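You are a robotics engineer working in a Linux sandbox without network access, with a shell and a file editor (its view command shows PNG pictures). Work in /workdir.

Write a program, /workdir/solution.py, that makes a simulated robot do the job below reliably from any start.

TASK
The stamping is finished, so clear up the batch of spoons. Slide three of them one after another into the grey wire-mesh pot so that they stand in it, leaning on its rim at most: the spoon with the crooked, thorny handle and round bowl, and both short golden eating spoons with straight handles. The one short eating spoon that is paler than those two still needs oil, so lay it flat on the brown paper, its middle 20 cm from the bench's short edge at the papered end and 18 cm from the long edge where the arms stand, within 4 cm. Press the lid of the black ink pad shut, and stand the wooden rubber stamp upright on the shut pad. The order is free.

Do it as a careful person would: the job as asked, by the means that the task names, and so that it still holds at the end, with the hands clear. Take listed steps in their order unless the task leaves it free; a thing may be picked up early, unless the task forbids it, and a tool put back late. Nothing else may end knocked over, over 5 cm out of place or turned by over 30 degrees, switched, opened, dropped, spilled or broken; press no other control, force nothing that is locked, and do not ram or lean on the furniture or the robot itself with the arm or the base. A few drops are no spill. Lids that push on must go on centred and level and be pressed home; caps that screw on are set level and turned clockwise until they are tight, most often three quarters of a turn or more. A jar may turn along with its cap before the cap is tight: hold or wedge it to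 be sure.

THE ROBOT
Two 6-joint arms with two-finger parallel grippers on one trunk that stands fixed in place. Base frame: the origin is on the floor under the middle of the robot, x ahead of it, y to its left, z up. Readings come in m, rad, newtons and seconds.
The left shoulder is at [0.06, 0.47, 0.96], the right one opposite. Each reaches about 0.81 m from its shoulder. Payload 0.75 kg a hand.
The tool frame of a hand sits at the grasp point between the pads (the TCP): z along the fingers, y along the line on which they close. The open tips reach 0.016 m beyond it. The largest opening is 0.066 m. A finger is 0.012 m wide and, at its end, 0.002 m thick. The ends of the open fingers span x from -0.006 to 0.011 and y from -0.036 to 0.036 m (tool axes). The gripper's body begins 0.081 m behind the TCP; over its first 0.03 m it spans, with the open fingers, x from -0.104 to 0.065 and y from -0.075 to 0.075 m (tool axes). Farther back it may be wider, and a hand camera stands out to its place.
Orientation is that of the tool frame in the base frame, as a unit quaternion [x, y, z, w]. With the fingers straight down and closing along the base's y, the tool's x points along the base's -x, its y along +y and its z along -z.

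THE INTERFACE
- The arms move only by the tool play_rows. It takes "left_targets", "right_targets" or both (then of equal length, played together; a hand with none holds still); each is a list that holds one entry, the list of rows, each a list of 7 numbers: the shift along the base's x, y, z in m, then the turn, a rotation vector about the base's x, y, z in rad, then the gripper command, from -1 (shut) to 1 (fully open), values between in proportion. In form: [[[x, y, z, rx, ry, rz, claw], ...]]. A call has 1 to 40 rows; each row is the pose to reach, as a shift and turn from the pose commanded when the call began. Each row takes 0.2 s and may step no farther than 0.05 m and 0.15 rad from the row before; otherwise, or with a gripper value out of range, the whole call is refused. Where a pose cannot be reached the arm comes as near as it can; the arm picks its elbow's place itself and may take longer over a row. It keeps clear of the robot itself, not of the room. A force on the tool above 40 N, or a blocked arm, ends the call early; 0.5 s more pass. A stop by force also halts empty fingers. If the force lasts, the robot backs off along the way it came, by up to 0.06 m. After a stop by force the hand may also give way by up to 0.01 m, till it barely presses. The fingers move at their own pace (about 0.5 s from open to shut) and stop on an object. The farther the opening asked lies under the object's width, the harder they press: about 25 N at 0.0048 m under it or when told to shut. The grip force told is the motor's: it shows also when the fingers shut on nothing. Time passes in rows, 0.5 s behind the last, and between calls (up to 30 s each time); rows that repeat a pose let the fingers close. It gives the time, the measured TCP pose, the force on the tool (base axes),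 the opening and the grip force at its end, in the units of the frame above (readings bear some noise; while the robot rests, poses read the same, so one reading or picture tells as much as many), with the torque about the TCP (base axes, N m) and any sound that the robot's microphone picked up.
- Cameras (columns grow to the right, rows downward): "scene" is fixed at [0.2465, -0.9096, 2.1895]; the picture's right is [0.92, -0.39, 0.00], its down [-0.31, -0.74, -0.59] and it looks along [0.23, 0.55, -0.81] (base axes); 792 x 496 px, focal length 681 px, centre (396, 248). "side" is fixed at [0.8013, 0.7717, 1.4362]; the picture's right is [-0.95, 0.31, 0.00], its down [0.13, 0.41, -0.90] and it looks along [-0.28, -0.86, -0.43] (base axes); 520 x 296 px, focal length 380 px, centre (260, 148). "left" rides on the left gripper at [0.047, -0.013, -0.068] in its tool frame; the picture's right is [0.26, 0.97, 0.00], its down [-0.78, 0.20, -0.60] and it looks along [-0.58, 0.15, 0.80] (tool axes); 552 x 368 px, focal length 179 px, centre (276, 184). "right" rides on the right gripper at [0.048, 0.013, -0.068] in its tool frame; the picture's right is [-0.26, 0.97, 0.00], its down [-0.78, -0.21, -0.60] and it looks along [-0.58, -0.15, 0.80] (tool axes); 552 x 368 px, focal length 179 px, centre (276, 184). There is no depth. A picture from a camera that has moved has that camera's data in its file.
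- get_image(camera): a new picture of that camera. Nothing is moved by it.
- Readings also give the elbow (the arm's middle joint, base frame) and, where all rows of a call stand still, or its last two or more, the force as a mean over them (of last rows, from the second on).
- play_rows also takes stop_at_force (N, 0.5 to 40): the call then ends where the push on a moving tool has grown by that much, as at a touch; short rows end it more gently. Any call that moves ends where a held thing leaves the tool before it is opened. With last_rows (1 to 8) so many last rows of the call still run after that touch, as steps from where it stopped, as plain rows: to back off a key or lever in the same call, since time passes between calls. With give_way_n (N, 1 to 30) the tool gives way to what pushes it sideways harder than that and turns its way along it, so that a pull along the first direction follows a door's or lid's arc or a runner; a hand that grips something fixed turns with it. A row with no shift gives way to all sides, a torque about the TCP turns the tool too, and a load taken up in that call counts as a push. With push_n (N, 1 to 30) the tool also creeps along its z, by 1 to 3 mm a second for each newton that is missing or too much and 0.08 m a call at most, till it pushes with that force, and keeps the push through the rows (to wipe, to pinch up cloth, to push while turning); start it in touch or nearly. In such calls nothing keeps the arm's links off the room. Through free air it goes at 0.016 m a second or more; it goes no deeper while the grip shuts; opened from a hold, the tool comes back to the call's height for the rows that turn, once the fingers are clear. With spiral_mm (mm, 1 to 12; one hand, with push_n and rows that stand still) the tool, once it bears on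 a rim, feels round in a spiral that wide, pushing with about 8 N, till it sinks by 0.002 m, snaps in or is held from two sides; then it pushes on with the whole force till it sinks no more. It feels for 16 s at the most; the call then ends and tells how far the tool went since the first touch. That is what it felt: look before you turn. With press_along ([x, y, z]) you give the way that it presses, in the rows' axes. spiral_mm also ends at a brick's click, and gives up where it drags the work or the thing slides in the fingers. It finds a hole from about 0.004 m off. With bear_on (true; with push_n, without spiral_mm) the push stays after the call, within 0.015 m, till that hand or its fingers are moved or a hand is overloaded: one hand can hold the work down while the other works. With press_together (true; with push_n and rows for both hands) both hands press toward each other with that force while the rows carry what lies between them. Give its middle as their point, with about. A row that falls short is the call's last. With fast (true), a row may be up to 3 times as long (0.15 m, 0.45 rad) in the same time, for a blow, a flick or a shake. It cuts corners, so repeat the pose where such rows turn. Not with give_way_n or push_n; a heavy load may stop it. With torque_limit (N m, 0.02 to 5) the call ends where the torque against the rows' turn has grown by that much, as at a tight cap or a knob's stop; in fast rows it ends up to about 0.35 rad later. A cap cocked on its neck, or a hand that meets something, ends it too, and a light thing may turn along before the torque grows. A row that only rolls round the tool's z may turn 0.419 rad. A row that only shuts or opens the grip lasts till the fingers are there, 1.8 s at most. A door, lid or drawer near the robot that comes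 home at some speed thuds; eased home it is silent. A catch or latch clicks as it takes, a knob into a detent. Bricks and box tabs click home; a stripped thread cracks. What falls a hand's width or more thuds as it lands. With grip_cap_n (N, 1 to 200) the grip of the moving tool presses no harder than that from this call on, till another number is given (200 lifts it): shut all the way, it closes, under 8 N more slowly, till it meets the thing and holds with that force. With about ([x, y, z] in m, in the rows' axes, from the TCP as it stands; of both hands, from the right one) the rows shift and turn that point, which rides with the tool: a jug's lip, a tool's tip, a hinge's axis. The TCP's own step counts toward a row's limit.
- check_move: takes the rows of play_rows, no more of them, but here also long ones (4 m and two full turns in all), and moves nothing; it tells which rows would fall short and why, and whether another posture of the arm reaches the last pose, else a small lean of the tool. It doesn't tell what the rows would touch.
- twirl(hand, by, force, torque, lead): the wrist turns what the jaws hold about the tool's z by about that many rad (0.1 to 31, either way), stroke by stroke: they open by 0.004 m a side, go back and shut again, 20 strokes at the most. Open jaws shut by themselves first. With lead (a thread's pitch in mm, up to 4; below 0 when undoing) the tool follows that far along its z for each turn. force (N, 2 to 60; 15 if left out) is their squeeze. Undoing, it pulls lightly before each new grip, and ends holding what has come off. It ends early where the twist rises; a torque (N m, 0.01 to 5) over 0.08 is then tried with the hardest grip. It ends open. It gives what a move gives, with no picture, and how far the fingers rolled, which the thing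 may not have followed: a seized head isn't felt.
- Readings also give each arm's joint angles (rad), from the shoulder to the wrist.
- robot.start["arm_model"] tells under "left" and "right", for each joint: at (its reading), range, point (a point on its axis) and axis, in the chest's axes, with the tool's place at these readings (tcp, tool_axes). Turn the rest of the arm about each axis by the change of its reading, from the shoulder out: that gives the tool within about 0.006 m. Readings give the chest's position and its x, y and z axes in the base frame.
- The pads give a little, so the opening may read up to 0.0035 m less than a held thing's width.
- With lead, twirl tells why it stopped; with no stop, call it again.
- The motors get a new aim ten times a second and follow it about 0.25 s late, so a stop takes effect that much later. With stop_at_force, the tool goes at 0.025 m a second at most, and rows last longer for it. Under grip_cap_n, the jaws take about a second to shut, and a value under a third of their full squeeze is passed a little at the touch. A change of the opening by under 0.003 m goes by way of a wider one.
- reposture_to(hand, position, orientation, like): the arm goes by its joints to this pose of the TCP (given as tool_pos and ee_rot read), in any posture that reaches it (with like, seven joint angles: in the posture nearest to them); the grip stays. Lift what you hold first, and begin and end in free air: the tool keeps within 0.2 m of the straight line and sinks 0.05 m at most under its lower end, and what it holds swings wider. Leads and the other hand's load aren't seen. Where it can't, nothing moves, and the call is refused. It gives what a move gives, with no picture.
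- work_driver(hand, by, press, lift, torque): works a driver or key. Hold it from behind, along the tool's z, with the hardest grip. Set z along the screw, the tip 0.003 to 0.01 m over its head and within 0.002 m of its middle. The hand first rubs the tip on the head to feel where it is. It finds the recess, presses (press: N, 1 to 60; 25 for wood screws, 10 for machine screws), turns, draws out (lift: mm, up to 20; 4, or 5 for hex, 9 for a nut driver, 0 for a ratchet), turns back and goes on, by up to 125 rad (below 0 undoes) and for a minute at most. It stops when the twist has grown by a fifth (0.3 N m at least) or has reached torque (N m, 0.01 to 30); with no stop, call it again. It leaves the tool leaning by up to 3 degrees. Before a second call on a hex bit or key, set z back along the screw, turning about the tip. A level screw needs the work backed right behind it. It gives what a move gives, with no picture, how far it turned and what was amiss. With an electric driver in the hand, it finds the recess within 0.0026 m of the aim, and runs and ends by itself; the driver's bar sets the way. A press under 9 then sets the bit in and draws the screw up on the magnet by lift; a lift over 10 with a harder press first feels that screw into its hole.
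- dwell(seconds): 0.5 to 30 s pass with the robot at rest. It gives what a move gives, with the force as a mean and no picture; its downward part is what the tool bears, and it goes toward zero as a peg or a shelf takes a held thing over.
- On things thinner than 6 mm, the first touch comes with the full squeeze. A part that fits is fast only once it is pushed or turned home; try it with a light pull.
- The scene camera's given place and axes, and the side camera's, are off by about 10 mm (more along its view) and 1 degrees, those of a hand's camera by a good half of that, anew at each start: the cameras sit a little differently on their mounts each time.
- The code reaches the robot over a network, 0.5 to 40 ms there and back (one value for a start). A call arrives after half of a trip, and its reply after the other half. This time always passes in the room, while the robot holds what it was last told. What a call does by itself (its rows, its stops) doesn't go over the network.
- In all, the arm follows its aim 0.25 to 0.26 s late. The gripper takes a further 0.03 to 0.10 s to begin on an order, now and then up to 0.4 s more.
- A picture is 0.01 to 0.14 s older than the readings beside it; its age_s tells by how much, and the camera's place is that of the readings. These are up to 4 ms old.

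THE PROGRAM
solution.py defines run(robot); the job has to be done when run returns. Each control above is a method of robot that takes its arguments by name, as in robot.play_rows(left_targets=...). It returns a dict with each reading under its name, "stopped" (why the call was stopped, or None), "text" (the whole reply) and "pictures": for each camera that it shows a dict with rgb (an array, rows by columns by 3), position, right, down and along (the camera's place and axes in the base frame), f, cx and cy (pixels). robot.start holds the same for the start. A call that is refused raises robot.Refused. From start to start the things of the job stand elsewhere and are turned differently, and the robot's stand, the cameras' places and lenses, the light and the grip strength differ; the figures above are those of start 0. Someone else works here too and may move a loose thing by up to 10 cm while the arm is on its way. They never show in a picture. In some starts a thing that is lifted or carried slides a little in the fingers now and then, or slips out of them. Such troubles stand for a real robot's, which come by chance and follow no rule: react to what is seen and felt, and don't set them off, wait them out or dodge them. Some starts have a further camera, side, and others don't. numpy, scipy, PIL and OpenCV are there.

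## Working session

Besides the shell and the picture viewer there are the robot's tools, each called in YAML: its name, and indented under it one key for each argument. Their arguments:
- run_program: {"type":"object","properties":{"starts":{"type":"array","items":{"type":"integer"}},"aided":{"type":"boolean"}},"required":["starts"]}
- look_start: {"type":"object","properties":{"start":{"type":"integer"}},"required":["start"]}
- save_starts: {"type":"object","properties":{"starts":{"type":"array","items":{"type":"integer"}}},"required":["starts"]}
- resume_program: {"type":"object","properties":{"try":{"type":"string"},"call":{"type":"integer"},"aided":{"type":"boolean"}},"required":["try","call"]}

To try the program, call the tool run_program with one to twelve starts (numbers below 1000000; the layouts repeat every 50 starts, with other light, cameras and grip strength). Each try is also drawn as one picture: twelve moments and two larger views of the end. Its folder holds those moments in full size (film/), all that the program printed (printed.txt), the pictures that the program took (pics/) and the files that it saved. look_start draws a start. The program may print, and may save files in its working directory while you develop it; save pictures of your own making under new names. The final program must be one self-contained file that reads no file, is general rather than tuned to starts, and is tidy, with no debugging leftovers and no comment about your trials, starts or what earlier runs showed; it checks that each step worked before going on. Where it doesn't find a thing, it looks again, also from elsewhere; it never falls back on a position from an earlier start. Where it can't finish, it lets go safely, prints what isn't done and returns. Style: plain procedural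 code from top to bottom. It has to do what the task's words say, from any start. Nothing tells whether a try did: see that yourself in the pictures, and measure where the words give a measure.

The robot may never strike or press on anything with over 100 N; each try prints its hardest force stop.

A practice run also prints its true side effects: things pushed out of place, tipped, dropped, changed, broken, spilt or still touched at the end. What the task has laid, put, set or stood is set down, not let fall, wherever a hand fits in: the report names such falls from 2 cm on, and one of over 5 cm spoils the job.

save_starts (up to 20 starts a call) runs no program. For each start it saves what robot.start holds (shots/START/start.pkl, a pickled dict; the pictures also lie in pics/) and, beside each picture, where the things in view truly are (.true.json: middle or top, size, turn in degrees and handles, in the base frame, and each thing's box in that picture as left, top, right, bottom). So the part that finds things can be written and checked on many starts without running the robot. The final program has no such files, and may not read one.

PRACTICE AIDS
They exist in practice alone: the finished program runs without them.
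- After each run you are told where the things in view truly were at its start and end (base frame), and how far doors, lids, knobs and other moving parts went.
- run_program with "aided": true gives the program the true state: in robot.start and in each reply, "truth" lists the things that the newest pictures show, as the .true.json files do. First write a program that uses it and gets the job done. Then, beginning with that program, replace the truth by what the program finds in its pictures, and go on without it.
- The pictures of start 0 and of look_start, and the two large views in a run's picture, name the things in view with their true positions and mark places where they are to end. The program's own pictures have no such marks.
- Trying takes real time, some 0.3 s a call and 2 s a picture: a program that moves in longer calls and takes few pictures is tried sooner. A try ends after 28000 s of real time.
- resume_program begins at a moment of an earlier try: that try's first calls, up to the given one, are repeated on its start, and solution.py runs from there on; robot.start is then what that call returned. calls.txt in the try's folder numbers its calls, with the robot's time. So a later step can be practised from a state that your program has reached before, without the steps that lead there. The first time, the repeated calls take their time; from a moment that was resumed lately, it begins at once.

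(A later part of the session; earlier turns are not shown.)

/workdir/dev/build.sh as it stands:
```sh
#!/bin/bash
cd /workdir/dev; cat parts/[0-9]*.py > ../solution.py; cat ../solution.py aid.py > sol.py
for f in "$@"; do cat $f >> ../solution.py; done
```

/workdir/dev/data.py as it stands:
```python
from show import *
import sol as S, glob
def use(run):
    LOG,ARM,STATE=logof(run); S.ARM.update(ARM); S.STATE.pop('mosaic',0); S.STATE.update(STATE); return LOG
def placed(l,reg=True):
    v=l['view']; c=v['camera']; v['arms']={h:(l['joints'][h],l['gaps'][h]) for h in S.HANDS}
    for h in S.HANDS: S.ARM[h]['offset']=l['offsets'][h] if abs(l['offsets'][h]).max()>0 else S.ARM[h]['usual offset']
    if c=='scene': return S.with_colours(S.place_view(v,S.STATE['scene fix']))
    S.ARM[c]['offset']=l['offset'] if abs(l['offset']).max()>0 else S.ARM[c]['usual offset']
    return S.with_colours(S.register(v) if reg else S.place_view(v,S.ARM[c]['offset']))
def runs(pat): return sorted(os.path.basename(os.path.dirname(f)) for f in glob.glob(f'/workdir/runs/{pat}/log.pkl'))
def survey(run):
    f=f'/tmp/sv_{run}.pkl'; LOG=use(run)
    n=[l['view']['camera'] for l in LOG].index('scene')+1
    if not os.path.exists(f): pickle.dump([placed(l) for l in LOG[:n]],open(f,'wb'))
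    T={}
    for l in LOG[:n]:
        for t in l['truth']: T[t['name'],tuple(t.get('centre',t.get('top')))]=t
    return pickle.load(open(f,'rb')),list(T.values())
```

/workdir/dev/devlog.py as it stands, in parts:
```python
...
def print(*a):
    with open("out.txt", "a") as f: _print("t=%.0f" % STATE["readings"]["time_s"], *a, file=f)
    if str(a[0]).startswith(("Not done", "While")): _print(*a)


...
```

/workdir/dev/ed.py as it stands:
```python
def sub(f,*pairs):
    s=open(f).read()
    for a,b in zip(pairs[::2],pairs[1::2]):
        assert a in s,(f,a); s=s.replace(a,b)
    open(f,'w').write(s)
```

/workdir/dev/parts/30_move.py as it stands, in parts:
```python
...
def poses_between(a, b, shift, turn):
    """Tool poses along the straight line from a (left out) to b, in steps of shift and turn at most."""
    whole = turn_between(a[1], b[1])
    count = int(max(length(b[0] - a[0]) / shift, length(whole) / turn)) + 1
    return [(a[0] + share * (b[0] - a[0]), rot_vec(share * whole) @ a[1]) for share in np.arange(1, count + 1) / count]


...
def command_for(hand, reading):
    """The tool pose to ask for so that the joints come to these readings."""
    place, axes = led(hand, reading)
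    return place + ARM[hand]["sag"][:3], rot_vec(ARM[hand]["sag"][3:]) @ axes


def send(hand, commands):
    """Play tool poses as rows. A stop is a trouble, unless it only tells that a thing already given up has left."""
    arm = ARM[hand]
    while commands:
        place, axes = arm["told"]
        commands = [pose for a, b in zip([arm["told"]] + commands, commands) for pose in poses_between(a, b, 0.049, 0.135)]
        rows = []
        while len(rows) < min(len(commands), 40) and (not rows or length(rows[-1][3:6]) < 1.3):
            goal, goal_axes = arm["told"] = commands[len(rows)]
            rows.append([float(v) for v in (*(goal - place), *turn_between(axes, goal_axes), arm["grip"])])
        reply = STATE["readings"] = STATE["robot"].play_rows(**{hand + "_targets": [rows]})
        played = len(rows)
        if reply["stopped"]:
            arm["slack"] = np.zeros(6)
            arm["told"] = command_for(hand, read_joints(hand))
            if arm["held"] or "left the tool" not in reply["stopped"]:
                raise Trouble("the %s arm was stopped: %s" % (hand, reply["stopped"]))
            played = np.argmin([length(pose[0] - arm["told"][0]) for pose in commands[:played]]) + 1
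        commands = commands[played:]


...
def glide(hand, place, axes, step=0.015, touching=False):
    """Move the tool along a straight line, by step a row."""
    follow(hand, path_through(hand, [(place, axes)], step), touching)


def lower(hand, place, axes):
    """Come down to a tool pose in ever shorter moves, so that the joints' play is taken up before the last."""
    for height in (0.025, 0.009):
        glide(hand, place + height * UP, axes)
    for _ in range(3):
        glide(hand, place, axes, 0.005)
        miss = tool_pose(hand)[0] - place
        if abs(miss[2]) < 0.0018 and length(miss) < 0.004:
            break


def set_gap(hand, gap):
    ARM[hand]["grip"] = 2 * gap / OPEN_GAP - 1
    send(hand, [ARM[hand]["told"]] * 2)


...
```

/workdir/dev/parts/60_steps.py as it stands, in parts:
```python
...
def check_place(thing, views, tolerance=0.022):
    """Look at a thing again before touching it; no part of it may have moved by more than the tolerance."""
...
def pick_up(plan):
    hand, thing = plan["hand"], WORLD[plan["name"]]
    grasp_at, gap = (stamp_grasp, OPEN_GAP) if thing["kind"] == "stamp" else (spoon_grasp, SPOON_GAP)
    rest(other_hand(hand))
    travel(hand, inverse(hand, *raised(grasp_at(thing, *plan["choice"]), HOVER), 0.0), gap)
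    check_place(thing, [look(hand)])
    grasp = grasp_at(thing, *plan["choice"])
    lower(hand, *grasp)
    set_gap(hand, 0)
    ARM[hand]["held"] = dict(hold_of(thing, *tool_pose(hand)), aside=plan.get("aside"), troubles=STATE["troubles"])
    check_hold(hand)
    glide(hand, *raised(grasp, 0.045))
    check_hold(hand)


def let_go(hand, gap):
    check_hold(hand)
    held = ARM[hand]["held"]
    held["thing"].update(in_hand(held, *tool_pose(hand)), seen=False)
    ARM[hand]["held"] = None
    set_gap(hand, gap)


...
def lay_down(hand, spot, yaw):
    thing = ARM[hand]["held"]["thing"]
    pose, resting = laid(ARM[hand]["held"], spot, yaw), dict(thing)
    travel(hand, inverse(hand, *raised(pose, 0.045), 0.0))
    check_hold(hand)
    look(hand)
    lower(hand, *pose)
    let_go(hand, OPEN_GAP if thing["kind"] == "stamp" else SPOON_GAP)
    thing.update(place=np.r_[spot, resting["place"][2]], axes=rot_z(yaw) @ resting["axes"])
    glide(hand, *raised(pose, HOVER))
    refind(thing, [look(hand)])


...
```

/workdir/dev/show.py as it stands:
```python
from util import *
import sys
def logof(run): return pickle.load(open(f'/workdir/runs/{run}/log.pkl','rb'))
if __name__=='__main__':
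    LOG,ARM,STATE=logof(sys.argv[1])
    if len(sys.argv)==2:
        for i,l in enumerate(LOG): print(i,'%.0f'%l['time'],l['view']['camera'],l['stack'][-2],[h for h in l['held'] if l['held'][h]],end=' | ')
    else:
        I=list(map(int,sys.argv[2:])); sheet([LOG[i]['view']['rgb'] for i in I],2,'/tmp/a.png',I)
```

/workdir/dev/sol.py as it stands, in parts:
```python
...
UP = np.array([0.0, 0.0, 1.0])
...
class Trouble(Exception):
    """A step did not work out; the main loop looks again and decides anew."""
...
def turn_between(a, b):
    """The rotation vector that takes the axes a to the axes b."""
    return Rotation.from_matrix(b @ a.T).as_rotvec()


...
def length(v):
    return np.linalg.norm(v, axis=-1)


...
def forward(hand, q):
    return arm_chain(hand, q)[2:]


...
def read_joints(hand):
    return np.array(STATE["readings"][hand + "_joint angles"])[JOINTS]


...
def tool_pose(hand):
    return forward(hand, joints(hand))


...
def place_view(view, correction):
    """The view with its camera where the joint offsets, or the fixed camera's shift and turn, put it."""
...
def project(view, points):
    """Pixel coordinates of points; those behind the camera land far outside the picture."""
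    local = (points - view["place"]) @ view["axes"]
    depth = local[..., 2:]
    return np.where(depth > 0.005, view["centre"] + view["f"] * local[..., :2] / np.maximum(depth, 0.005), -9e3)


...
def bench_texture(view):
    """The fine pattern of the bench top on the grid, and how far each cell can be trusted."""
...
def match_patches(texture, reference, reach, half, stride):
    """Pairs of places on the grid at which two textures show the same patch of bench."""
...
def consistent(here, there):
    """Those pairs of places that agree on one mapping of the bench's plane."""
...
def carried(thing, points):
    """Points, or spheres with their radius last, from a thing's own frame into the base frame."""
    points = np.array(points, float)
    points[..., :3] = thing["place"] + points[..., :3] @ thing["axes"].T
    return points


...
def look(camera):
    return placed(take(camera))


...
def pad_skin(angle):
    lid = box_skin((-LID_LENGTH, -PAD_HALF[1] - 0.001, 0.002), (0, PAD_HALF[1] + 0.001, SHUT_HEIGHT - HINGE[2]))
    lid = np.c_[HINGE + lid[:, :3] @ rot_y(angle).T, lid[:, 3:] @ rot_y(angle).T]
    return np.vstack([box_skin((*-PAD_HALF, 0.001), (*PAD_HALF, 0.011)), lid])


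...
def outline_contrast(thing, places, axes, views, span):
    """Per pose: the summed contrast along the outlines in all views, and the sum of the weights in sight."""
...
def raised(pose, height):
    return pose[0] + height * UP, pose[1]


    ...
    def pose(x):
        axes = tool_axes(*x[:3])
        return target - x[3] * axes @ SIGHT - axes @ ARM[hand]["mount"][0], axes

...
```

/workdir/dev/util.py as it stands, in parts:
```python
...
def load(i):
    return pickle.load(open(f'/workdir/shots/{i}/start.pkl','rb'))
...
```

```bash
cd /workdir/runs/027_start27; cut -c1-260 out.txt | tail -62; cat > /tmp/e.py <<'E'
import pickle,numpy as np
np.set_printoptions(linewidth=200,suppress=True)
M=pickle.load(open('/workdir/runs/027_start27/moves.pkl','rb'))
for t,h,miss,sag,st,gap,tr in M:
    if 935<t<960: print(t,h,(1000*miss).round(),(1000*sag[:3]).round(),sag[3:].round(3),st,gap)
E
python3 /tmp/e.py
```

```text
t=140   many [('pad', 0.49, [0.51, 0.17])]
t=140   many [('eati', 0.71, [0.49, 0.07])]
t=140 FOUND bottle [ 5. -7.] pad 0.49[-2 -5 0] pot 0.36[-3 -4 0] stam 0.67[-2 -3 0] thor 0.66[-5 -3 0] gold 0.84[-4 -5 0] othe 0.71[-1 -4 0] pale 0.80[-4 -5 0] lid 1.7500000000000002
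t=140 PLAN other golden spoon left  room -8 [-0.98 -0.5   0.1 ]
t=140 PLAN other golden spoon left aside room 11 [ 0.73 -0.   -0.04  0.06 -0.04]
t=175   fit othe 0.80[-1 -5 0]
t=185 DROP other golden spoon 5 13 [0.44 0.07 1.01]
t=188 Looking again: the other golden spoon is not in the left hand
t=239   many [('eati', 0.73, [0.48, 0.08]), ('eati', 0.56, [0.75, 0.47])]
t=239 FOUND bottle [ 5. -7.] pad 0.53[-2 -5 0] pot 0.39[-3 -4 0] stam 0.66[-1 -4 0] thor 0.66[-4 -3 0] gold 0.84[-4 -5 0] othe 0.56[268 383 6 t18/0] pale 0.80[-4 -5 0] lid 1.7500000000000002
t=239 PLAN golden spoon right  room 15 [-0.26  0.22 -0.1 ]
t=257   fit gold 0.83[-4 -5 0]
t=266 Looking again: the right arm was stopped: stopped in row 4 (right hand): the held thing left the tool; the commanded pose is now the measured one
t=315   many [('eati', 0.87, [0.49, -0.27]), ('eati', 0.68, [0.48, 0.08]), ('eati', 0.49, [0.75, 0.47])]
t=315 FOUND bottle [ 5. -7.] pad 0.50[-2 -5 0] pot 0.40[-3 -4 0] stam 0.68[-2 -3 0] thor 0.65[-4 -3 0] gold 0.87[-5 -4 0] othe 0.49[266 384 6 t18/0] pale 0.77[-4 -5 0] lid 1.7500000000000002
t=315 PLAN golden spoon right  room 16 [-0.46  0.23 -0.1 ]
t=336   fit gold 0.83[-5 -5 0]
t=344 DROP golden spoon 3 18 [ 0.51 -0.25  0.96]
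t=349 Looking again: the golden spoon is not in the right hand
t=398   many [('eati', 0.86, [0.49, -0.26]), ('eati', 0.61, [0.48, 0.08]), ('eati', 0.44, [0.75, 0.47])]
t=398 FOUND bottle [ 5. -7.] pad 0.50[-2 -5 0] pot 0.36[-3 -4 0] stam 0.68[-2 -4 0] thor 0.64[-4 -4 0] gold 0.86[-5 -4 0] othe 0.44[267 389 6 t18/0] pale 0.77[-5 -5 0] lid 1.7500000000000002
t=398 PLAN golden spoon right  room 15 [-0.1   0.17 -0.04]
t=421   fit gold 0.83[-5 -4 0]
t=432 Looking again: the right arm was stopped: stopped in row 12 (right hand): the held thing left the tool; the commanded pose is now the measured one
t=480   many [('eati', 0.82, [0.59, -0.28]), ('eati', 0.67, [0.48, 0.08]), ('eati', 0.45, [0.75, 0.47])]
t=480 FOUND bottle [ 5. -7.] pad 0.50[-2 -5 0] pot 0.40[-3 -4 0] stam 0.69[-2 -4 0] thor 0.66[-4 -4 0] gold 0.82[-4 -6 0] othe 0.67[-1 -3 0] pale 0.76[-4 -5 0] lid 1.7500000000000002
t=480 PLAN other golden spoon left  room -9 [-0.56 -0.06 -0.1 ]
t=480 PLAN other golden spoon left aside room 9 [-0.13 -0.01 -0.02  0.36 -0.03]
t=507   fit othe 0.80[-3 -3 0]
t=523   fit othe 0.71[0 -3 0]
t=523 PLAN thorn spoon right  room 27 [-0.31  0.27 -0.1 ]
t=536   fit thor 0.69[-5 -3 0]
t=542 Looking again: the thorn spoon is not in the right hand
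t=594   many [('pad', 0.48, [0.47, 0.24])]
t=594   many [('thor', 0.7, [0.58, -0.17])]
t=594 FOUND bottle [ 5. -7.] pad 0.48[-1 -4 0] pot 0.38[-3 -4 0] stam 0.68[-2 -3 0] thor 0.70[-4 -4 0] gold 0.81[-4 -6 0] othe 0.62[-1 -2 0] pale 0.78[-4 -5 0] lid 2.0650000000000004
t=594 PLAN thorn spoon right  room 27 [-0.05  0.29 -0.11]
t=630   fit thor 0.69[-3 -2 0]
t=643 DROP thorn spoon 25 31 [ 0.43 -0.05  1.15]
t=646 Looking again: the thorn spoon is not in the right hand
t=697   many [('thor', 0.57, [0.51, -0.01])]
t=697 FOUND bottle [ 5. -7.] pad 0.52[-1 -4 0] pot 0.42[-2 -4 0] stam 0.69[-1 -3 0] thor 0.57[-2 -5 0] gold 0.80[-5 -5 0] othe 0.55[-1 -2 0] pale 0.78[-4 -4 0] lid 2.0650000000000004
t=697 PLAN thorn spoon right  room 3 [-0.6  -0.41  0.3 ]
t=731   fit thor 0.60[-2 -4 0]
t=736 Looking again: the thorn spoon is not in the right hand
t=788   many [('thor', 0.62, [0.52, -0.01])]
t=788 FOUND bottle [ 5. -7.] pad 0.50[-1 -4 0] pot 0.40[-3 -4 0] stam 0.69[-2 -3 0] thor 0.62[-2 -5 0] gold 0.81[-4 -6 0] othe 0.61[-1 -2 0] pale 0.78[-4 -5 0] lid 2.0650000000000004
t=788 PLAN pale spoon right  room 31 [-0.37 -0.04 -0.02]
t=821   fit pale 0.80[-4 -5 0]
t=829 DROP pale spoon 7 30 [ 0.5  -0.29  0.95]
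t=835 Looking again: the pale spoon is not in the right hand
t=886   many [('eati', 0.63, [0.48, -0.31]), ('eati', 0.42, [0.44, -0.33])]
t=886 FOUND bottle [ 5. -7.] pad 0.51[-1 -4 0] pot 0.39[-2 -3 0] stam 0.64[-2 -3 0] thor 0.55[-2 -5 0] gold 0.77[-4 -6 0] othe 0.58[-0 -2 0] pale 0.63[-6 -5 2 t11/12] lid 2.0650000000000004
t=886 PLAN pale spoon right  room 31 [-0.6  -0.07  0.03]
t=909   fit pale 0.74[-3 -3 2 t11/12]
t=929   fit pale 0.73[-4 -4 3 t11/0]
t=929 PLAN other golden spoon left  room 15 [ 0.5   0.34 -0.07]
t=945   fit othe 0.67[-0 -3 0]
t=951 Looking again: the left arm was stopped: stopped in row 1 (left hand): the force on the tool passed its limit at 44 N (the readings are from after the stop); the commanded pose is now the measured one
t=957 Not done, or not seen to be done: one golden spoon stands in the pot
t=957 Not done, or not seen to be done: the other golden spoon stands in the pot
t=957 Not done, or not seen to be done: the thorny spoon stands in the pot
940.2 right [-4. -1.  2.] [-2.  1.  4.] [ 0.018  0.014 -0.011] ['move_to', 'travel', 'follow'] 0.0657
944.7 left [-1. -1. -0.] [-0.  0. -9.] [ 0.009 -0.032  0.008] ['pick_up', 'travel', 'follow'] 0.0423
946.2 left [-0.  1. -0.] [ 0. -1. -9.] [ 0.005 -0.032  0.012] ['lower', 'glide', 'follow'] 0.0423
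947.1 left [0. 0. 0.] [-0. -1. -9.] [ 0.006 -0.028  0.013] ['lower', 'glide', 'follow'] 0.0423
948.1 left [ 1. -1.  6.] [ -1.  -0. -15.] [ 0.016 -0.021  0.009] ['lower', 'glide', 'follow'] 0.0428
949.0 left [ 2. -1.  6.] [ -3.   1. -21.] [ 0.028 -0.009  0.001] ['lower', 'glide', 'follow'] 0.0432
950.0 left [ 1. -1.  5.] [ -4.   1. -26.] [ 0.039  0.001 -0.007] ['lower', 'glide', 'follow'] 0.0425
952.2 left [-1.  1. -2.] [ -3.   0. -24.] [ 0.035 -0.005 -0.004] ['clear_hands', 'withdraw', 'follow'] 0.0001
956.8 left [-3.  1.  0.] [ -1.  -1. -25.] [ 0.011  0.044 -0.007] ['move_to', 'travel', 'follow'] 0.0661
```

```bash
cd /workdir/dev; cat > /tmp/e.py <<'E'
from show import *
LOG,ARM,STATE=logof('027_start27')
for i,l in enumerate(LOG):
    if l['time']>900: print(i,l['time'],l['view']['camera'],l['stack'][-3:])
l=LOG[-1]
for t in l['truth']: print(t)
E
python3 - < /tmp/e.py | cut -c1-220; python3 show.py 027_start27 -1; ls /workdir/runs/027_start27/film
```

```text
112 909.1 right ['begin_next', 'pick_up', 'look']
113 923.8 right ['lay_for_oiling', 'lay_down', 'look']
114 929.3 right ['lay_for_oiling', 'lay_down', 'look']
115 944.7 left ['begin_next', 'pick_up', 'look']
{'name': 'round thorn spoon', 'centre': [0.52, -0.003, 0.889], 'size': [0.209, 0.054, 0.018], 'yaw': 32.0, 'tilt': 0, 'foot_top_z': [0.88, 0.898]}
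{'name': 'brush pot', 'top': [0.401, -0.018, 0.884], 'size': [0.055, 0.055], 'yaw': 97.0}
{'name': 'finished eating spoon', 'centre': [0.348, 0.236, 0.886], 'size': [0.172, 0.04, 0.012], 'yaw': 71.0, 'tilt': 0, 'foot_top_z': [0.88, 0.892]}
{'name': 'finished eating spoon', 'centre': [0.577, -0.296, 0.886], 'size': [0.172, 0.04, 0.012], 'yaw': -62.0, 'tilt': 0, 'foot_top_z': [0.88, 0.892]}
{'name': 'sanded eating spoon', 'centre': [0.476, -0.152, 0.886], 'size': [0.172, 0.04, 0.012], 'yaw': -150.0, 'tilt': 0, 'foot_top_z': [0.88, 0.893]}
{'name': 'papered oiling area', 'top': [0.73, -0.12, 0.88], 'size': [0.42, 0.72], 'yaw': 90.0}
{'name': 'ink pad lid', 'centre': [0.499, 0.197, 0.918], 'moves': 'turns', 'axis': [0.87, 0.5, 0.0], 'pivot': [0.488, 0.216, 0.889], 'now': 117.5, 'shut_open': [0.0, 180.0]}
{'name': 'rubber stamp', 'centre': [0.418, 0.147, 0.919], 'size': [0.06, 0.032, 0.078], 'yaw': 1.0, 'tilt': 0, 'foot_top_z': [0.88, 0.958]}
{'name': 'ink pad', 'centre': [0.47, 0.248, 0.887], 'size': [0.106, 0.068, 0.014], 'yaw': -150.0, 'tilt': 0, 'foot_top_z': [0.88, 0.894]}
{'name': 'oil pump', 'centre': [0.475, 0.4, 1.074], 'handles': [[0.45, 0.4, 1.086]], 'moves': 'slides', 'axis': [0.0, 0.0, -1.0], 'now': -0.0, 'shut_open': [0.0, 0.013]}
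{'name': 'brush pot', 'centre': [0.401, -0.018, 0.929], 'size': [0.08, 0.08, 0.098], 'yaw': 97.0, 'tilt': 0, 'foot_top_z': [0.88, 0.978]}
{'name': 'oil jar lid', 'centre': [0.675, 0.335, 0.885], 'size': [0.08, 0.078, 0.01], 'yaw': 90.0, 'tilt': 0, 'foot_top_z': [0.88, 0.889]}
{'name': 'warming plate cord', 'centre': [0.401, 0.612, 0.894], 'corners': [[0.373, 0.657, 0.932], [0.388, 0.567, 0.883], [0.465, 0.581, 0.897], [0.383, 0.664, 0.899]], 'top_z': 0.945}
{'name': 'oil jar', 'centre': [0.687, 0.075, 0.912], 'size': [0.074, 0.073, 0.064], 'yaw': 52.0, 'tilt': 0, 'foot_top_z': [0.88, 0.944]}
{'name': 'wax tin lid', 'centre': [0.69, 0.43, 0.884], 'size': [0.076, 0.074, 0.009], 'yaw': 90.0, 'tilt': 0, 'foot_top_z': [0.88, 0.889]}
{'name': 'warming plate plug', 'centre': [0.365, 0.66, 0.975], 'size': [0.036, 0.04, 0.043], 'yaw': 90.0, 'tilt': 90, 'foot_top_z': [0.955, 0.995]}
00_0s.png
01_43s.png
02_105s.png
03_134s.png
04_220s.png
05_306s.png
06_398s.png
07_534s.png
08_697s.png
09_776s.png
10_875s.png
11_957s.png
```

View /tmp/a.png

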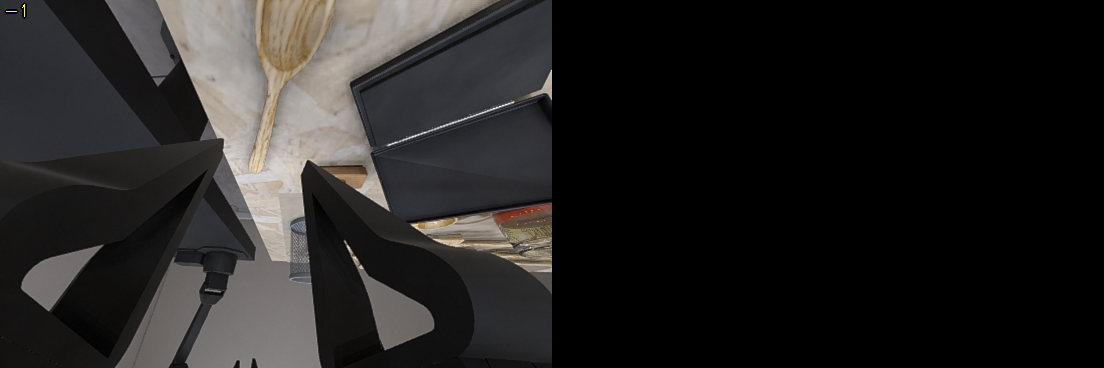

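```bash
cd /workdir/dev; ./build.sh; cat > /tmp/e.py <<'E'
from data import *
np.set_printoptions(linewidth=200,suppress=True,precision=3)
LOG=use('027_start27'); h='left'
print('usual',S.ARM[h]['usual offset']); print('final',S.ARM[h]['offset']); print('before',LOG[-1]['offset'])
q=LOG[-1]['joints'][h]; print(q)
for k,o in (('usual',S.ARM[h]['usual offset']),('before',LOG[-1]['offset']),('final',S.ARM[h]['offset'])): print(k,S.forward(h,q+o)[0])
l=LOG[-1]; v=l['view']; v['arms']={h:(l['joints'][h],l['gaps'][h]) for h in S.HANDS}
v=S.place_view(v,l['offset'])
a,b=S.match_patches(S.bench_texture(v),S.STATE['map'],4,9,6); print(len(a),len(S.consistent(a,b)[0]))
# all hand looks: z shift caused by registration
for r in runs('02[457]*'):
    LOG=use(r); out=[]
    for i,l in enumerate(LOG):
        c=l['view']['camera']
        if c in S.HANDS and l['stack'][-2] in('pick_up','lay_down'):
            placed(l); q=l['joints'][c]
            out.append(round(1000*(S.forward(c,q+S.ARM[c]['offset'])[0]-S.forward(c,q+S.ARM[c]['usual offset'])[0])[2]))
    print(r,out)
E
python3 - < /tmp/e.py
```

```text
usual [-0.009  0.007 -0.012  0.041  0.015 -0.03 ]
final [-0.009  0.007 -0.012  0.038  0.015 -0.031]
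before [-0.008  0.008 -0.009  0.04   0.012 -0.029]
[ 0.471  0.002  1.908  0.318  1.173 -1.552]
usual [0.352 0.252 0.973]
before [0.352 0.252 0.971]
final [0.353 0.252 0.972]
100 97
024_start16 []
024_start17 []
024_start19 []
025_start19 [0, 1]
025_start22 [0, 0]
027_start25 [-1, -1, 0, 0, -1, -1, 1, -1, -2, -1]
027_start26 [1, 1, 1, 1, 1, 0, 0, 0, 0, 0, 0, 1, 0, 0, 0, 1, 1]
027_start27 [1, 1, 1, 1, 0, 1, 0, 0, 1, 1, -2, 1, 1, 0, 0, 0]
027_start31 [-1, 0, 1, 0, -1, -1, -1, -1, 0, 0]
```

```bash
cd /workdir/dev; cat > /tmp/e.py <<'E'
import pickle,numpy as np
M=pickle.load(open('/workdir/runs/027_start27/moves.pkl','rb'))
for t,h,miss,sag,st,gap,tr in M:
    if 935<t<960: print(t,[(x['centre'],x['yaw'],x['tilt']) for x in tr or [] if x['name'].startswith('finished')],[(x['centre'],x.get('now')) for x in tr or [] if x['name'].startswith('ink')])
E
python3 /tmp/e.py
```

```text
940.2 [([0.348, 0.236, 0.886], 71.0, 0), ([0.577, -0.296, 0.886], -62.0, 0)] [([0.499, 0.197, 0.918], 117.5), ([0.47, 0.248, 0.887], None)]
944.7 [([0.348, 0.236, 0.886], 71.0, 0), ([0.577, -0.296, 0.886], -62.0, 0)] [([0.499, 0.197, 0.918], 117.5), ([0.47, 0.248, 0.887], None)]
946.2 [([0.354, 0.305, 0.886], 72.0, 0), ([0.577, -0.296, 0.886], -62.0, 0)] [([0.499, 0.197, 0.918], 117.5), ([0.47, 0.248, 0.887], None)]
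947.1 [([0.354, 0.305, 0.886], 72.0, 0), ([0.577, -0.296, 0.886], -62.0, 0)] [([0.499, 0.197, 0.918], 117.5), ([0.47, 0.248, 0.887], None)]
948.1 [([0.354, 0.305, 0.886], 73.0, 0), ([0.577, -0.296, 0.886], -62.0, 0)] [([0.499, 0.197, 0.918], 117.5), ([0.47, 0.248, 0.887], None)]
949.0 [([0.354, 0.305, 0.886], 73.0, 1), ([0.577, -0.296, 0.886], -62.0, 0)] [([0.499, 0.197, 0.918], 117.5), ([0.47, 0.248, 0.887], None)]
950.0 [([0.354, 0.305, 0.886], 73.0, 1), ([0.577, -0.296, 0.886], -62.0, 0)] [([0.499, 0.197, 0.918], 117.5), ([0.47, 0.248, 0.887], None)]
952.2 [([0.367, 0.299, 0.886], 73.0, 0), ([0.577, -0.296, 0.886], -62.0, 0)] [([0.499, 0.197, 0.918], 117.5), ([0.47, 0.248, 0.887], None)]
956.8 [([0.367, 0.299, 0.886], 73.0, 0), ([0.577, -0.296, 0.886], -62.0, 0)] [([0.499, 0.197, 0.918], 117.5), ([0.47, 0.248, 0.887], None)]
```

View /workdir/runs/027_start27/film/11_957s.png

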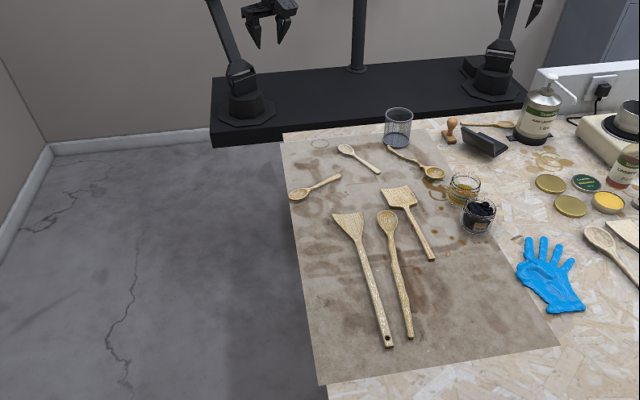

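```bash
cd /workdir/dev; cat > /tmp/e.py <<'E'
import pickle,numpy as np,glob,collections
for f in sorted(glob.glob('/workdir/runs/*/moves.pkl')):
    M=pickle.load(open(f,'rb')); r=f.split('/')[-2]
    if len(M[0])!=7: continue
    seq=[]
    for t,h,miss,sag,st,gap,tr in M:
        if r=='027_start31' and t>585: break
        if st[0]=='lower': seq.append((round(1000*miss[2],1),gap))
        elif seq:
            if len(seq)>3 and max(s[0] for s in seq[2:])>2: print(r,int(t),[float(s[0]) for s in seq],round(seq[-1][1]*1000))
            seq=[]
E
python3 /tmp/e.py
```

```text
025_start22 233 [1.5, 0.9, -1.9, 2.0, 2.3] 66
027_start25 91 [-11.0, 4.1, 2.1, -0.1] 42
027_start25 376 [0.5, -1.3, 2.5, 2.0, 1.6] 41
027_start25 480 [-7.1, 0.1, 4.7, 1.2] 42
027_start26 280 [-5.2, -0.7, 4.1, -0.2] 42
027_start26 523 [-7.7, 2.2, 3.3, 2.2, 1.3] 42
027_start27 269 [-1.0, -1.3, -1.9, 4.7, -1.3] 42
027_start27 427 [-4.0, 0.5, 2.8, -0.2] 42
027_start27 952 [-0.1, 0.3, 5.8, 5.8, 5.3] 42
027_start31 264 [-3.0, 10.4, 20.1, 0.8] 42
```

```bash
cd /workdir/dev; cat > /tmp/e.py <<'E'
from ed import sub
sub('parts/30_move.py','''    """Play tool poses as rows. A stop is a trouble, unless it only tells that a thing already given up has left."""
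    arm = ARM[hand]
    while commands:
        place, axes = arm["told"]
        commands = [pose for a, b in zip([arm["told"]] + commands, commands) for pose in poses_between(a, b, 0.049, 0.135)]
        rows = []
        while len(rows) < min(len(commands), 40) and (not rows or length(rows[-1][3:6]) < 1.3):
            goal, goal_axes = arm["told"] = commands[len(rows)]
            rows.append([float(v) for v in (*(goal - place), *turn_between(axes, goal_axes), arm["grip"])])
        reply = STATE["readings"] = STATE["robot"].play_rows(**{hand + "_targets": [rows]})
        played = len(rows)
        if reply["stopped"]:
            arm["slack"] = np.zeros(6)
            arm["told"] = command_for(hand, read_joints(hand))
            if arm["held"] or "left the tool" not in reply["stopped"]:
                raise Trouble("the %s arm was stopped: %s" % (hand, reply["stopped"]))
            played = np.argmin([length(pose[0] - arm["told"][0]) for pose in commands[:played]]) + 1
        commands = commands[played:]
''','''    """Play tool poses as rows. An early end is a trouble, unless it only tells that a thing already given up has left."""
    arm = ARM[hand]
    while commands:
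        place, axes = arm["told"]
        commands = [pose for a, b in zip([arm["told"]] + commands, commands) for pose in poses_between(a, b, 0.049, 0.135)]
        rows = []
        while len(rows) < min(len(commands), 40) and (not rows or length(rows[-1][3:6]) < 1.3):
            goal, goal_axes = commands[len(rows)]
            rows.append([float(v) for v in (*(goal - place), *turn_between(axes, goal_axes), arm["grip"])])
        reply = STATE["readings"] = STATE["robot"].play_rows(**{hand + "_targets": [rows]})
        played, arm["told"] = len(rows), commands[len(rows) - 1]
        ended = reply["stopped"] or next((line for line in reply["text"].splitlines() if "out of reach" in line), None)
        if ended:
            arm.update(told=forward(hand, read_joints(hand)), slack=np.zeros(6), sag=np.zeros(6))
            if arm["held"] or "left the tool" not in ended:
                raise Trouble("a move of the %s arm ended early: %s" % (hand, ended))
            played = np.argmin([length(pose[0] - arm["told"][0]) for pose in commands[:played]]) + 1
        commands = commands[played:]
''','''    """Come down to a tool pose in ever shorter moves, so that the joints' play is taken up before the last."""
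    for height in (0.025, 0.009):
        glide(hand, place + height * UP, axes)
    for _ in range(3):
        glide(hand, place, axes, 0.005)
        miss = tool_pose(hand)[0] - place
        if abs(miss[2]) < 0.0018 and length(miss) < 0.004:
            break
''','''    """Come down to a tool pose in ever shorter moves, which take up the joints' play. False if it lands early."""
    arm = ARM[hand]
    glide(hand, place + 0.025 * UP, axes)
    free_sag = arm["sag"]
    for height in (0.009, 0, 0, 0):
        glide(hand, place + height * UP, axes, 0.005 + height)
        miss = tool_pose(hand)[0] - place - height * UP
        if miss[2] > 0.004 and free_sag[2] - arm["sag"][2] > 0.009:
            arm["sag"] = free_sag
            return False
        if height == 0 and abs(miss[2]) < 0.0018 and length(miss) < 0.004:
            break
    return True
''')
sub('parts/60_steps.py','''    check_place(thing, [look(hand)])
    grasp = grasp_at(thing, *plan["choice"])
    lower(hand, *grasp)
    set_gap(hand, 0)
''','''    check_place(thing, [look(hand)])
    glide(hand, *raised(grasp_at(thing, *plan["choice"]), 0.037))
    check_place(thing, [look(hand)], 0.015)
    grasp = grasp_at(thing, *plan["choice"])
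    if not lower(hand, *grasp):
        raise Trouble("the fingers came down on something at the %s" % thing["name"])
    set_gap(hand, 0)
''','''    lower(hand, *pose)
    let_go(''','''    if not lower(hand, *pose):
        glide(hand, *pose, 0.005, touching=True)
    let_go(''')
E
python3 - < /tmp/e.py; cat t_later.py; grep FOUND ../runs/027_start25/out.txt | cut -c1-250; ls /tmp/sv_*
```

```text
"""re-run find_things over all surveys of a run: t_later.py RUN [max surveys]"""
from data import *
import sys,time,copy
src=open('devlog.py').read(); exec(src[src.index('TRUE ='):src.index('_find_things,')],S.__dict__)
for run in runs(sys.argv[1]):
    LOG=use(run); ends=[i for i,l in enumerate(LOG) if l['stack'][-2]=='work' and l['view']['camera']=='scene'][:int(sys.argv[2])]
    for k in ('mosaic','corner','golden from','backdrop'): S.STATE.pop(k,0)
    S.WORLD.clear()
    for n,e in enumerate(ends):
        I=[i for i in range(max(e-9,0),e+1) if (i==e or LOG[i]["view"]["camera"]!="scene") and LOG[i]['stack'][-2]=='work']; V=[placed(LOG[i]) for i in I[-1:]+I[:-1]]
        S.WORLD.update({k:v for k,v in copy.deepcopy(LOG[e]['world']).items() if k in S.KINDS and not (k=='thorn spoon' and n>1 and not S.in_pot(v))})
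        for h in S.HANDS: S.ARM[h]['held']=LOG[e]['held'][h]
        S.STATE['troubles']=min(n,1); S.LOG=LOG[:e+1]; t=time.time(); S.find_things(V)
        print(run,n,*[S.cmp(t,9)+('' if t['seen'] else 'UNSEEN') for k,t in S.WORLD.items() if k in S.TRUE],'%.0fs'%(time.time()-t),flush=True)
t=51 FOUND bottle [-3.  7.] pad 0.62[-4 5 0] pot 0.38[-2 3 0] stam 0.70[-4 3 0] thor 0.66[4 4 0] gold 0.82[1 2 0] othe 0.75[-1 5 0] pale 0.79[2 1 0] lid 1.6450000000000002
t=148 FOUND bottle [-3.  7.] pad 0.43[-3 6 0] pot 0.35[-2 3 0] stam 0.62[-4 3 0] thor 0.66[4 5 0] gold 0.77[1 3 0] othe 0.82[-1 4 0] pale 0.76[2 2 0] lid 0.77
t=284 FOUND bottle [-3.  7.] pad 0.63[-4 5 0] pot 0.37[-3 3 0] stam 0.71[-3 3 0] thor 0.63[4 4 0] gold 0.83[2 3 0 t0/1] othe 0.65[-1 3 1 t54/55] pale 0.76[2 2 0] lid 1.6800000000000002
t=439 FOUND bottle [-3.  7.] pad 0.42[-3 5 0] pot 0.35[-2 2 0] stam 0.56[-3 4 0] thor 0.70[1 1 0] gold 0.70[-3 2 -1 t64/66] othe 0.67[-1 3 0 t53/56] pale 0.78[2 2 0] lid 0.8400000000000001
t=600 FOUND bottle [-3.  7.] pad 0.62[-3 5 0] pot 0.34[-2 3 0] stam 0.65[-4 3 0] thor 0.72[-5 -0 3 t91/91] gold 0.66[-2 1 1 t66/66] othe 0.69[-0 4 1 t54/55] pale 0.76[-0 1 0] lid 1.6450000000000002
t=700 FOUND bottle [-3.  7.] pad 0.63[-4 6 0] pot 0.31[-3 3 0] stam 0.64[-5 4 0] thor 0.73[-4 2 2 t90/90] gold 0.63[-2 2 -1 t66/66] othe 0.65[-2 5 1 t54/55] pale 0.61[-2 3 0] lid 1.6450000000000002
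/tmp/sv_012_start2.pkl
/tmp/sv_012_start3.pkl
/tmp/sv_012_start6.pkl
/tmp/sv_012_start9.pkl
/tmp/sv_013_start1.pkl
/tmp/sv_013_start10.pkl
/tmp/sv_013_start11.pkl
/tmp/sv_013_start4.pkl
/tmp/sv_013_start5.pkl
/tmp/sv_013_start7.pkl
/tmp/sv_014_start1.pkl
/tmp/sv_014_start12.pkl
/tmp/sv_014_start4.pkl
/tmp/sv_014_start8.pkl
/tmp/sv_015_start18.pkl
/tmp/sv_015_start28.pkl
/tmp/sv_015_start40.pkl
/tmp/sv_015_start46.pkl
/tmp/sv_015_start48.pkl
/tmp/sv_015_start7.pkl
/tmp/sv_023_start14.pkl
/tmp/sv_023_start15.pkl
/tmp/sv_023_start46.pkl
/tmp/sv_023_start48.pkl
/tmp/sv_024_start16.pkl
/tmp/sv_024_start17.pkl
/tmp/sv_024_start19.pkl
/tmp/sv_025_start19.pkl
/tmp/sv_025_start20.pkl
/tmp/sv_025_start21.pkl
/tmp/sv_025_start22.pkl
```

```bash
cd /workdir/dev; ./build.sh; sed -n 1,14p ../runs/027_start25/out.txt | cut -c1-200; cat > /tmp/e.py <<'E'
from data import *
np.set_printoptions(linewidth=220,suppress=True,precision=0)
LOG=use('027_start25')
ends=[i for i,l in enumerate(LOG) if l['stack'][-2]=='work' and l['view']['camera']=='scene']
print(ends)
e=ends[1]
pad=LOG[e]['world']['pad']; print(pad)
A=np.array([0,0.4,0.77,1.2,1.5,1.65,1.8])
for i in range(ends[0]+1,e+1):
    v=placed(LOG[i]); 
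    print(i,v['camera'],LOG[i]['stack'][-2:],np.array([S.outline_contrast(dict(pad,lid=a),pad['place'][None],pad['axes'][None],[v],0.0025)[0][0] for a in A]))
E
python3 - < /tmp/e.py
```

```text
t=51 FOUND bottle [-3.  7.] pad 0.62[-4 5 0] pot 0.38[-2 3 0] stam 0.70[-4 3 0] thor 0.66[4 4 0] gold 0.82[1 2 0] othe 0.75[-1 5 0] pale 0.79[2 1 0] lid 1.6450000000000002
t=51 PLAN other golden spoon left  room 15 [-0.35 -0.02 -0.1 ]
t=85   fit othe 0.82[-1 3 0]
t=94 DROP other golden spoon 3 18 [0.48 0.1  0.96]
t=99 Looking again: the other golden spoon is not in the left hand
t=148   many [('eati', 0.82, [0.46, 0.11])]
t=148 FOUND bottle [-3.  7.] pad 0.43[-3 6 0] pot 0.35[-2 3 0] stam 0.62[-4 3 0] thor 0.66[4 5 0] gold 0.77[1 3 0] othe 0.82[-1 4 0] pale 0.76[2 2 0] lid 0.77
t=148 PLAN other golden spoon left  room 13 [-0.75 -0.06 -0.1 ]
t=169   fit othe 0.82[-1 3 0]
t=186   held othe 0.62[-1 3 0 t78/78] [0.62 0.62] moved 5 mm 3 deg gap 22
t=186   fit pot 0.49[-2 1 0]
t=193   fit pot 0.52[-1 -1 0] stays
t=208   fit pot 0.35[-4 7 0]
t=208     inpot othe 0.70[-1 2 1 t121/55]
[9, 20, 40, 63, 83, 96]
{'kind': 'pad', 'place': array([0., 0., 1.]), 'axes': array([[ 0., -1.,  0.],
       [ 1.,  0.,  0.],
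       [ 0.,  0.,  1.]]), 'lid': np.float64(1.6450000000000002), 'score': np.float64(0.6189376473565914), 'name': 'pad', 'seen': True}
10 left ['pick_up', 'look'] [ 9. 14. 17. 17. 15. 14. 13.]
11 right ['work', 'survey'] [ 8.  9. 14. 12. 14. 14. 13.]
12 right ['work', 'survey'] [10. 12. 21. 17. 17. 19. 17.]
13 right ['work', 'survey'] [ 9. 10. 16. 15. 14. 15. 13.]
14 right ['work', 'survey'] [ 0.  0. -0. -0.  0.  0.  0.]
15 left ['work', 'survey'] [4. 2. 2. 2. 2. 2. 2.]
16 left ['work', 'survey'] [8. 5. 5. 5. 5. 5. 5.]
17 left ['work', 'survey'] [0. 0. 0. 0. 0. 0. 0.]
18 left ['work', 'survey'] [2. 2. 2. 2. 1. 2. 5.]
19 left ['work', 'survey'] [ 9.  3.  4.  3.  3.  2. -0.]
20 scene ['work', 'survey'] [15. 18. 36. 30. 23. 27. 25.]
```

```bash
cd /workdir/dev; cat show.py; cat > /tmp/e.py <<'E'
from data import *
import cv2
LOG=use('027_start25')
pad=LOG[20]['world']['pad']; print(pad['place'],np.degrees(np.arctan2(pad['axes'][1,0],pad['axes'][0,0])))
for i in (9,10,20,40,63): print(i,[(t['centre'],t.get('now'),t.get('yaw')) for t in LOG[i]['truth'] if t['name'].startswith('ink')])
tiles=[]
for i in (5,9,15,16,12,20):
    v=placed(LOG[i]); im=v['rgb'].copy(); im[v['colours'][...,3]<0.5]//=2; im[v['colours'][...,3]<0.5,2]=200
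    c=S.project(v,pad['place']).astype(int); 
    M=np.array([[3,0,200-3*c[0]],[0,3,170-3*c[1]]],float); t=cv2.warpAffine(im,M,(400,300))
    for p in S.project(v,S.carried(pad,S.pad_skin(pad['lid'])[:,:3])): cv2.circle(t,tuple(int(x) for x in M@np.r_[p-0.5,1]),1,(255,0,0),-1)
    tiles.append(t)
cv2.imwrite('/tmp/a.png',np.vstack([np.hstack(tiles[:3]),np.hstack(tiles[3:])])[...,::-1])
E
python3 - < /tmp/e.py
```

```text
from util import *
import sys
def logof(run): return pickle.load(open(f'/workdir/runs/{run}/log.pkl','rb'))
if __name__=='__main__':
    LOG,ARM,STATE=logof(sys.argv[1])
    if len(sys.argv)==2:
        for i,l in enumerate(LOG): print(i,'%.0f'%l['time'],l['view']['camera'],l['stack'][-2],[h for h in l['held'] if l['held'][h]],end=' | ')
    else:
        I=list(map(int,sys.argv[2:])); sheet([LOG[i]['view']['rgb'] for i in I],2,'/tmp/a.png',I)
[0.4553 0.2495 0.88  ] 79.3379765380805
9 [([0.468, 0.293, 0.924], 100.5, None), ([0.459, 0.244, 0.887], None, -11.0)]
10 [([0.468, 0.293, 0.924], 100.5, None), ([0.459, 0.244, 0.887], None, -11.0)]
20 [([0.468, 0.293, 0.924], 100.5, None), ([0.459, 0.244, 0.887], None, -11.0)]
40 [([0.468, 0.293, 0.924], 100.5, None), ([0.459, 0.244, 0.887], None, -11.0)]
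63 [([0.468, 0.293, 0.924], 100.5, None), ([0.459, 0.244, 0.887], None, -11.0)]
```

View /tmp/a.png

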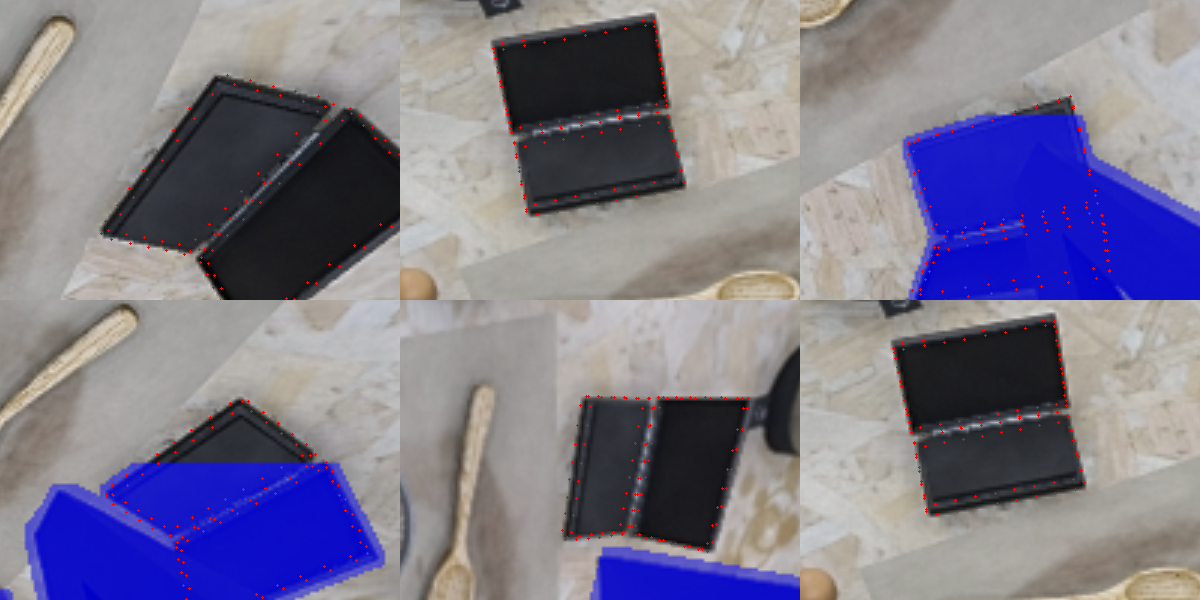

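```bash
cd /workdir/dev; cat > /tmp/e.py <<'E'
from data import *
import itertools
np.set_printoptions(linewidth=220,suppress=True,precision=2)
A=np.arange(0,np.pi,0.035); LAM=(0,0.15,0.3,0.45)
R={l:[] for l in LAM}
for r in runs('02[457]*')+runs('013*'):
    LOG=use(r)
    if 'world' not in LOG[0]: continue
    groups=[]
    for key,g in itertools.groupby(range(len(LOG)),key=lambda i:(LOG[i]['stack'][-2]=='work','shut_lid' in LOG[i]['stack'],LOG[i]['time'] if LOG[i]['stack'][-2]!='work' else 0)):
        g=list(g)
        if key[0]: groups+=[g[k:k+10] for k in range(0,len(g)-5,10)][:4]
        elif key[1] and len(g)>=2: groups.append(g)
    for g in groups:
        W=[l['world']['pad'] for l in LOG[g[-1]:] if 'pad' in l['world']]
        T=[t for i in g for t in LOG[i]['truth'] if t['name']=='ink pad lid']
        P=[t for i in g for t in LOG[i]['truth'] if t['name']=='ink pad']
        if not W or not T or not P or np.hypot(*(W[0]['place'][:2]-P[0]['centre'][:2]))>0.012: continue
        pad=W[0]; true=np.radians(T[-1]['now']); V=[placed(LOG[i]) for i in g]
        C=np.array([np.ravel(S.outline_contrast(dict(pad,lid=a),pad['place'][None],pad['axes'][None],V,0.0025)) for a in A])
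        e=np.array([A[np.argmax(C[:,0]-l*C[:,1])]-true for l in LAM])
        for l,x in zip(LAM,e): R[l].append(x)
        if abs(e).max()>0.11: print(r,g[0],len(g),round(true,2),e,flush=True)
for l in LAM: print(l,len(R[l]),np.percentile(np.abs(R[l]),[50,90,100]))
E
time python3 - < /tmp/e.py
```

```text
027_start25 11 10 1.75 [-0.84 -0.81 -0.04 -0.04]
027_start25 54 10 1.75 [-0.91 -0.14 -0.14 -0.14]
0 51 [0.   0.11 0.91]
0.15 51 [0.   0.11 0.81]
0.3 51 [0.   0.07 0.14]
0.45 51 [0.   0.07 0.14]
real	3m3.849s
user	3m3.322s
sys	0m0.588s
```

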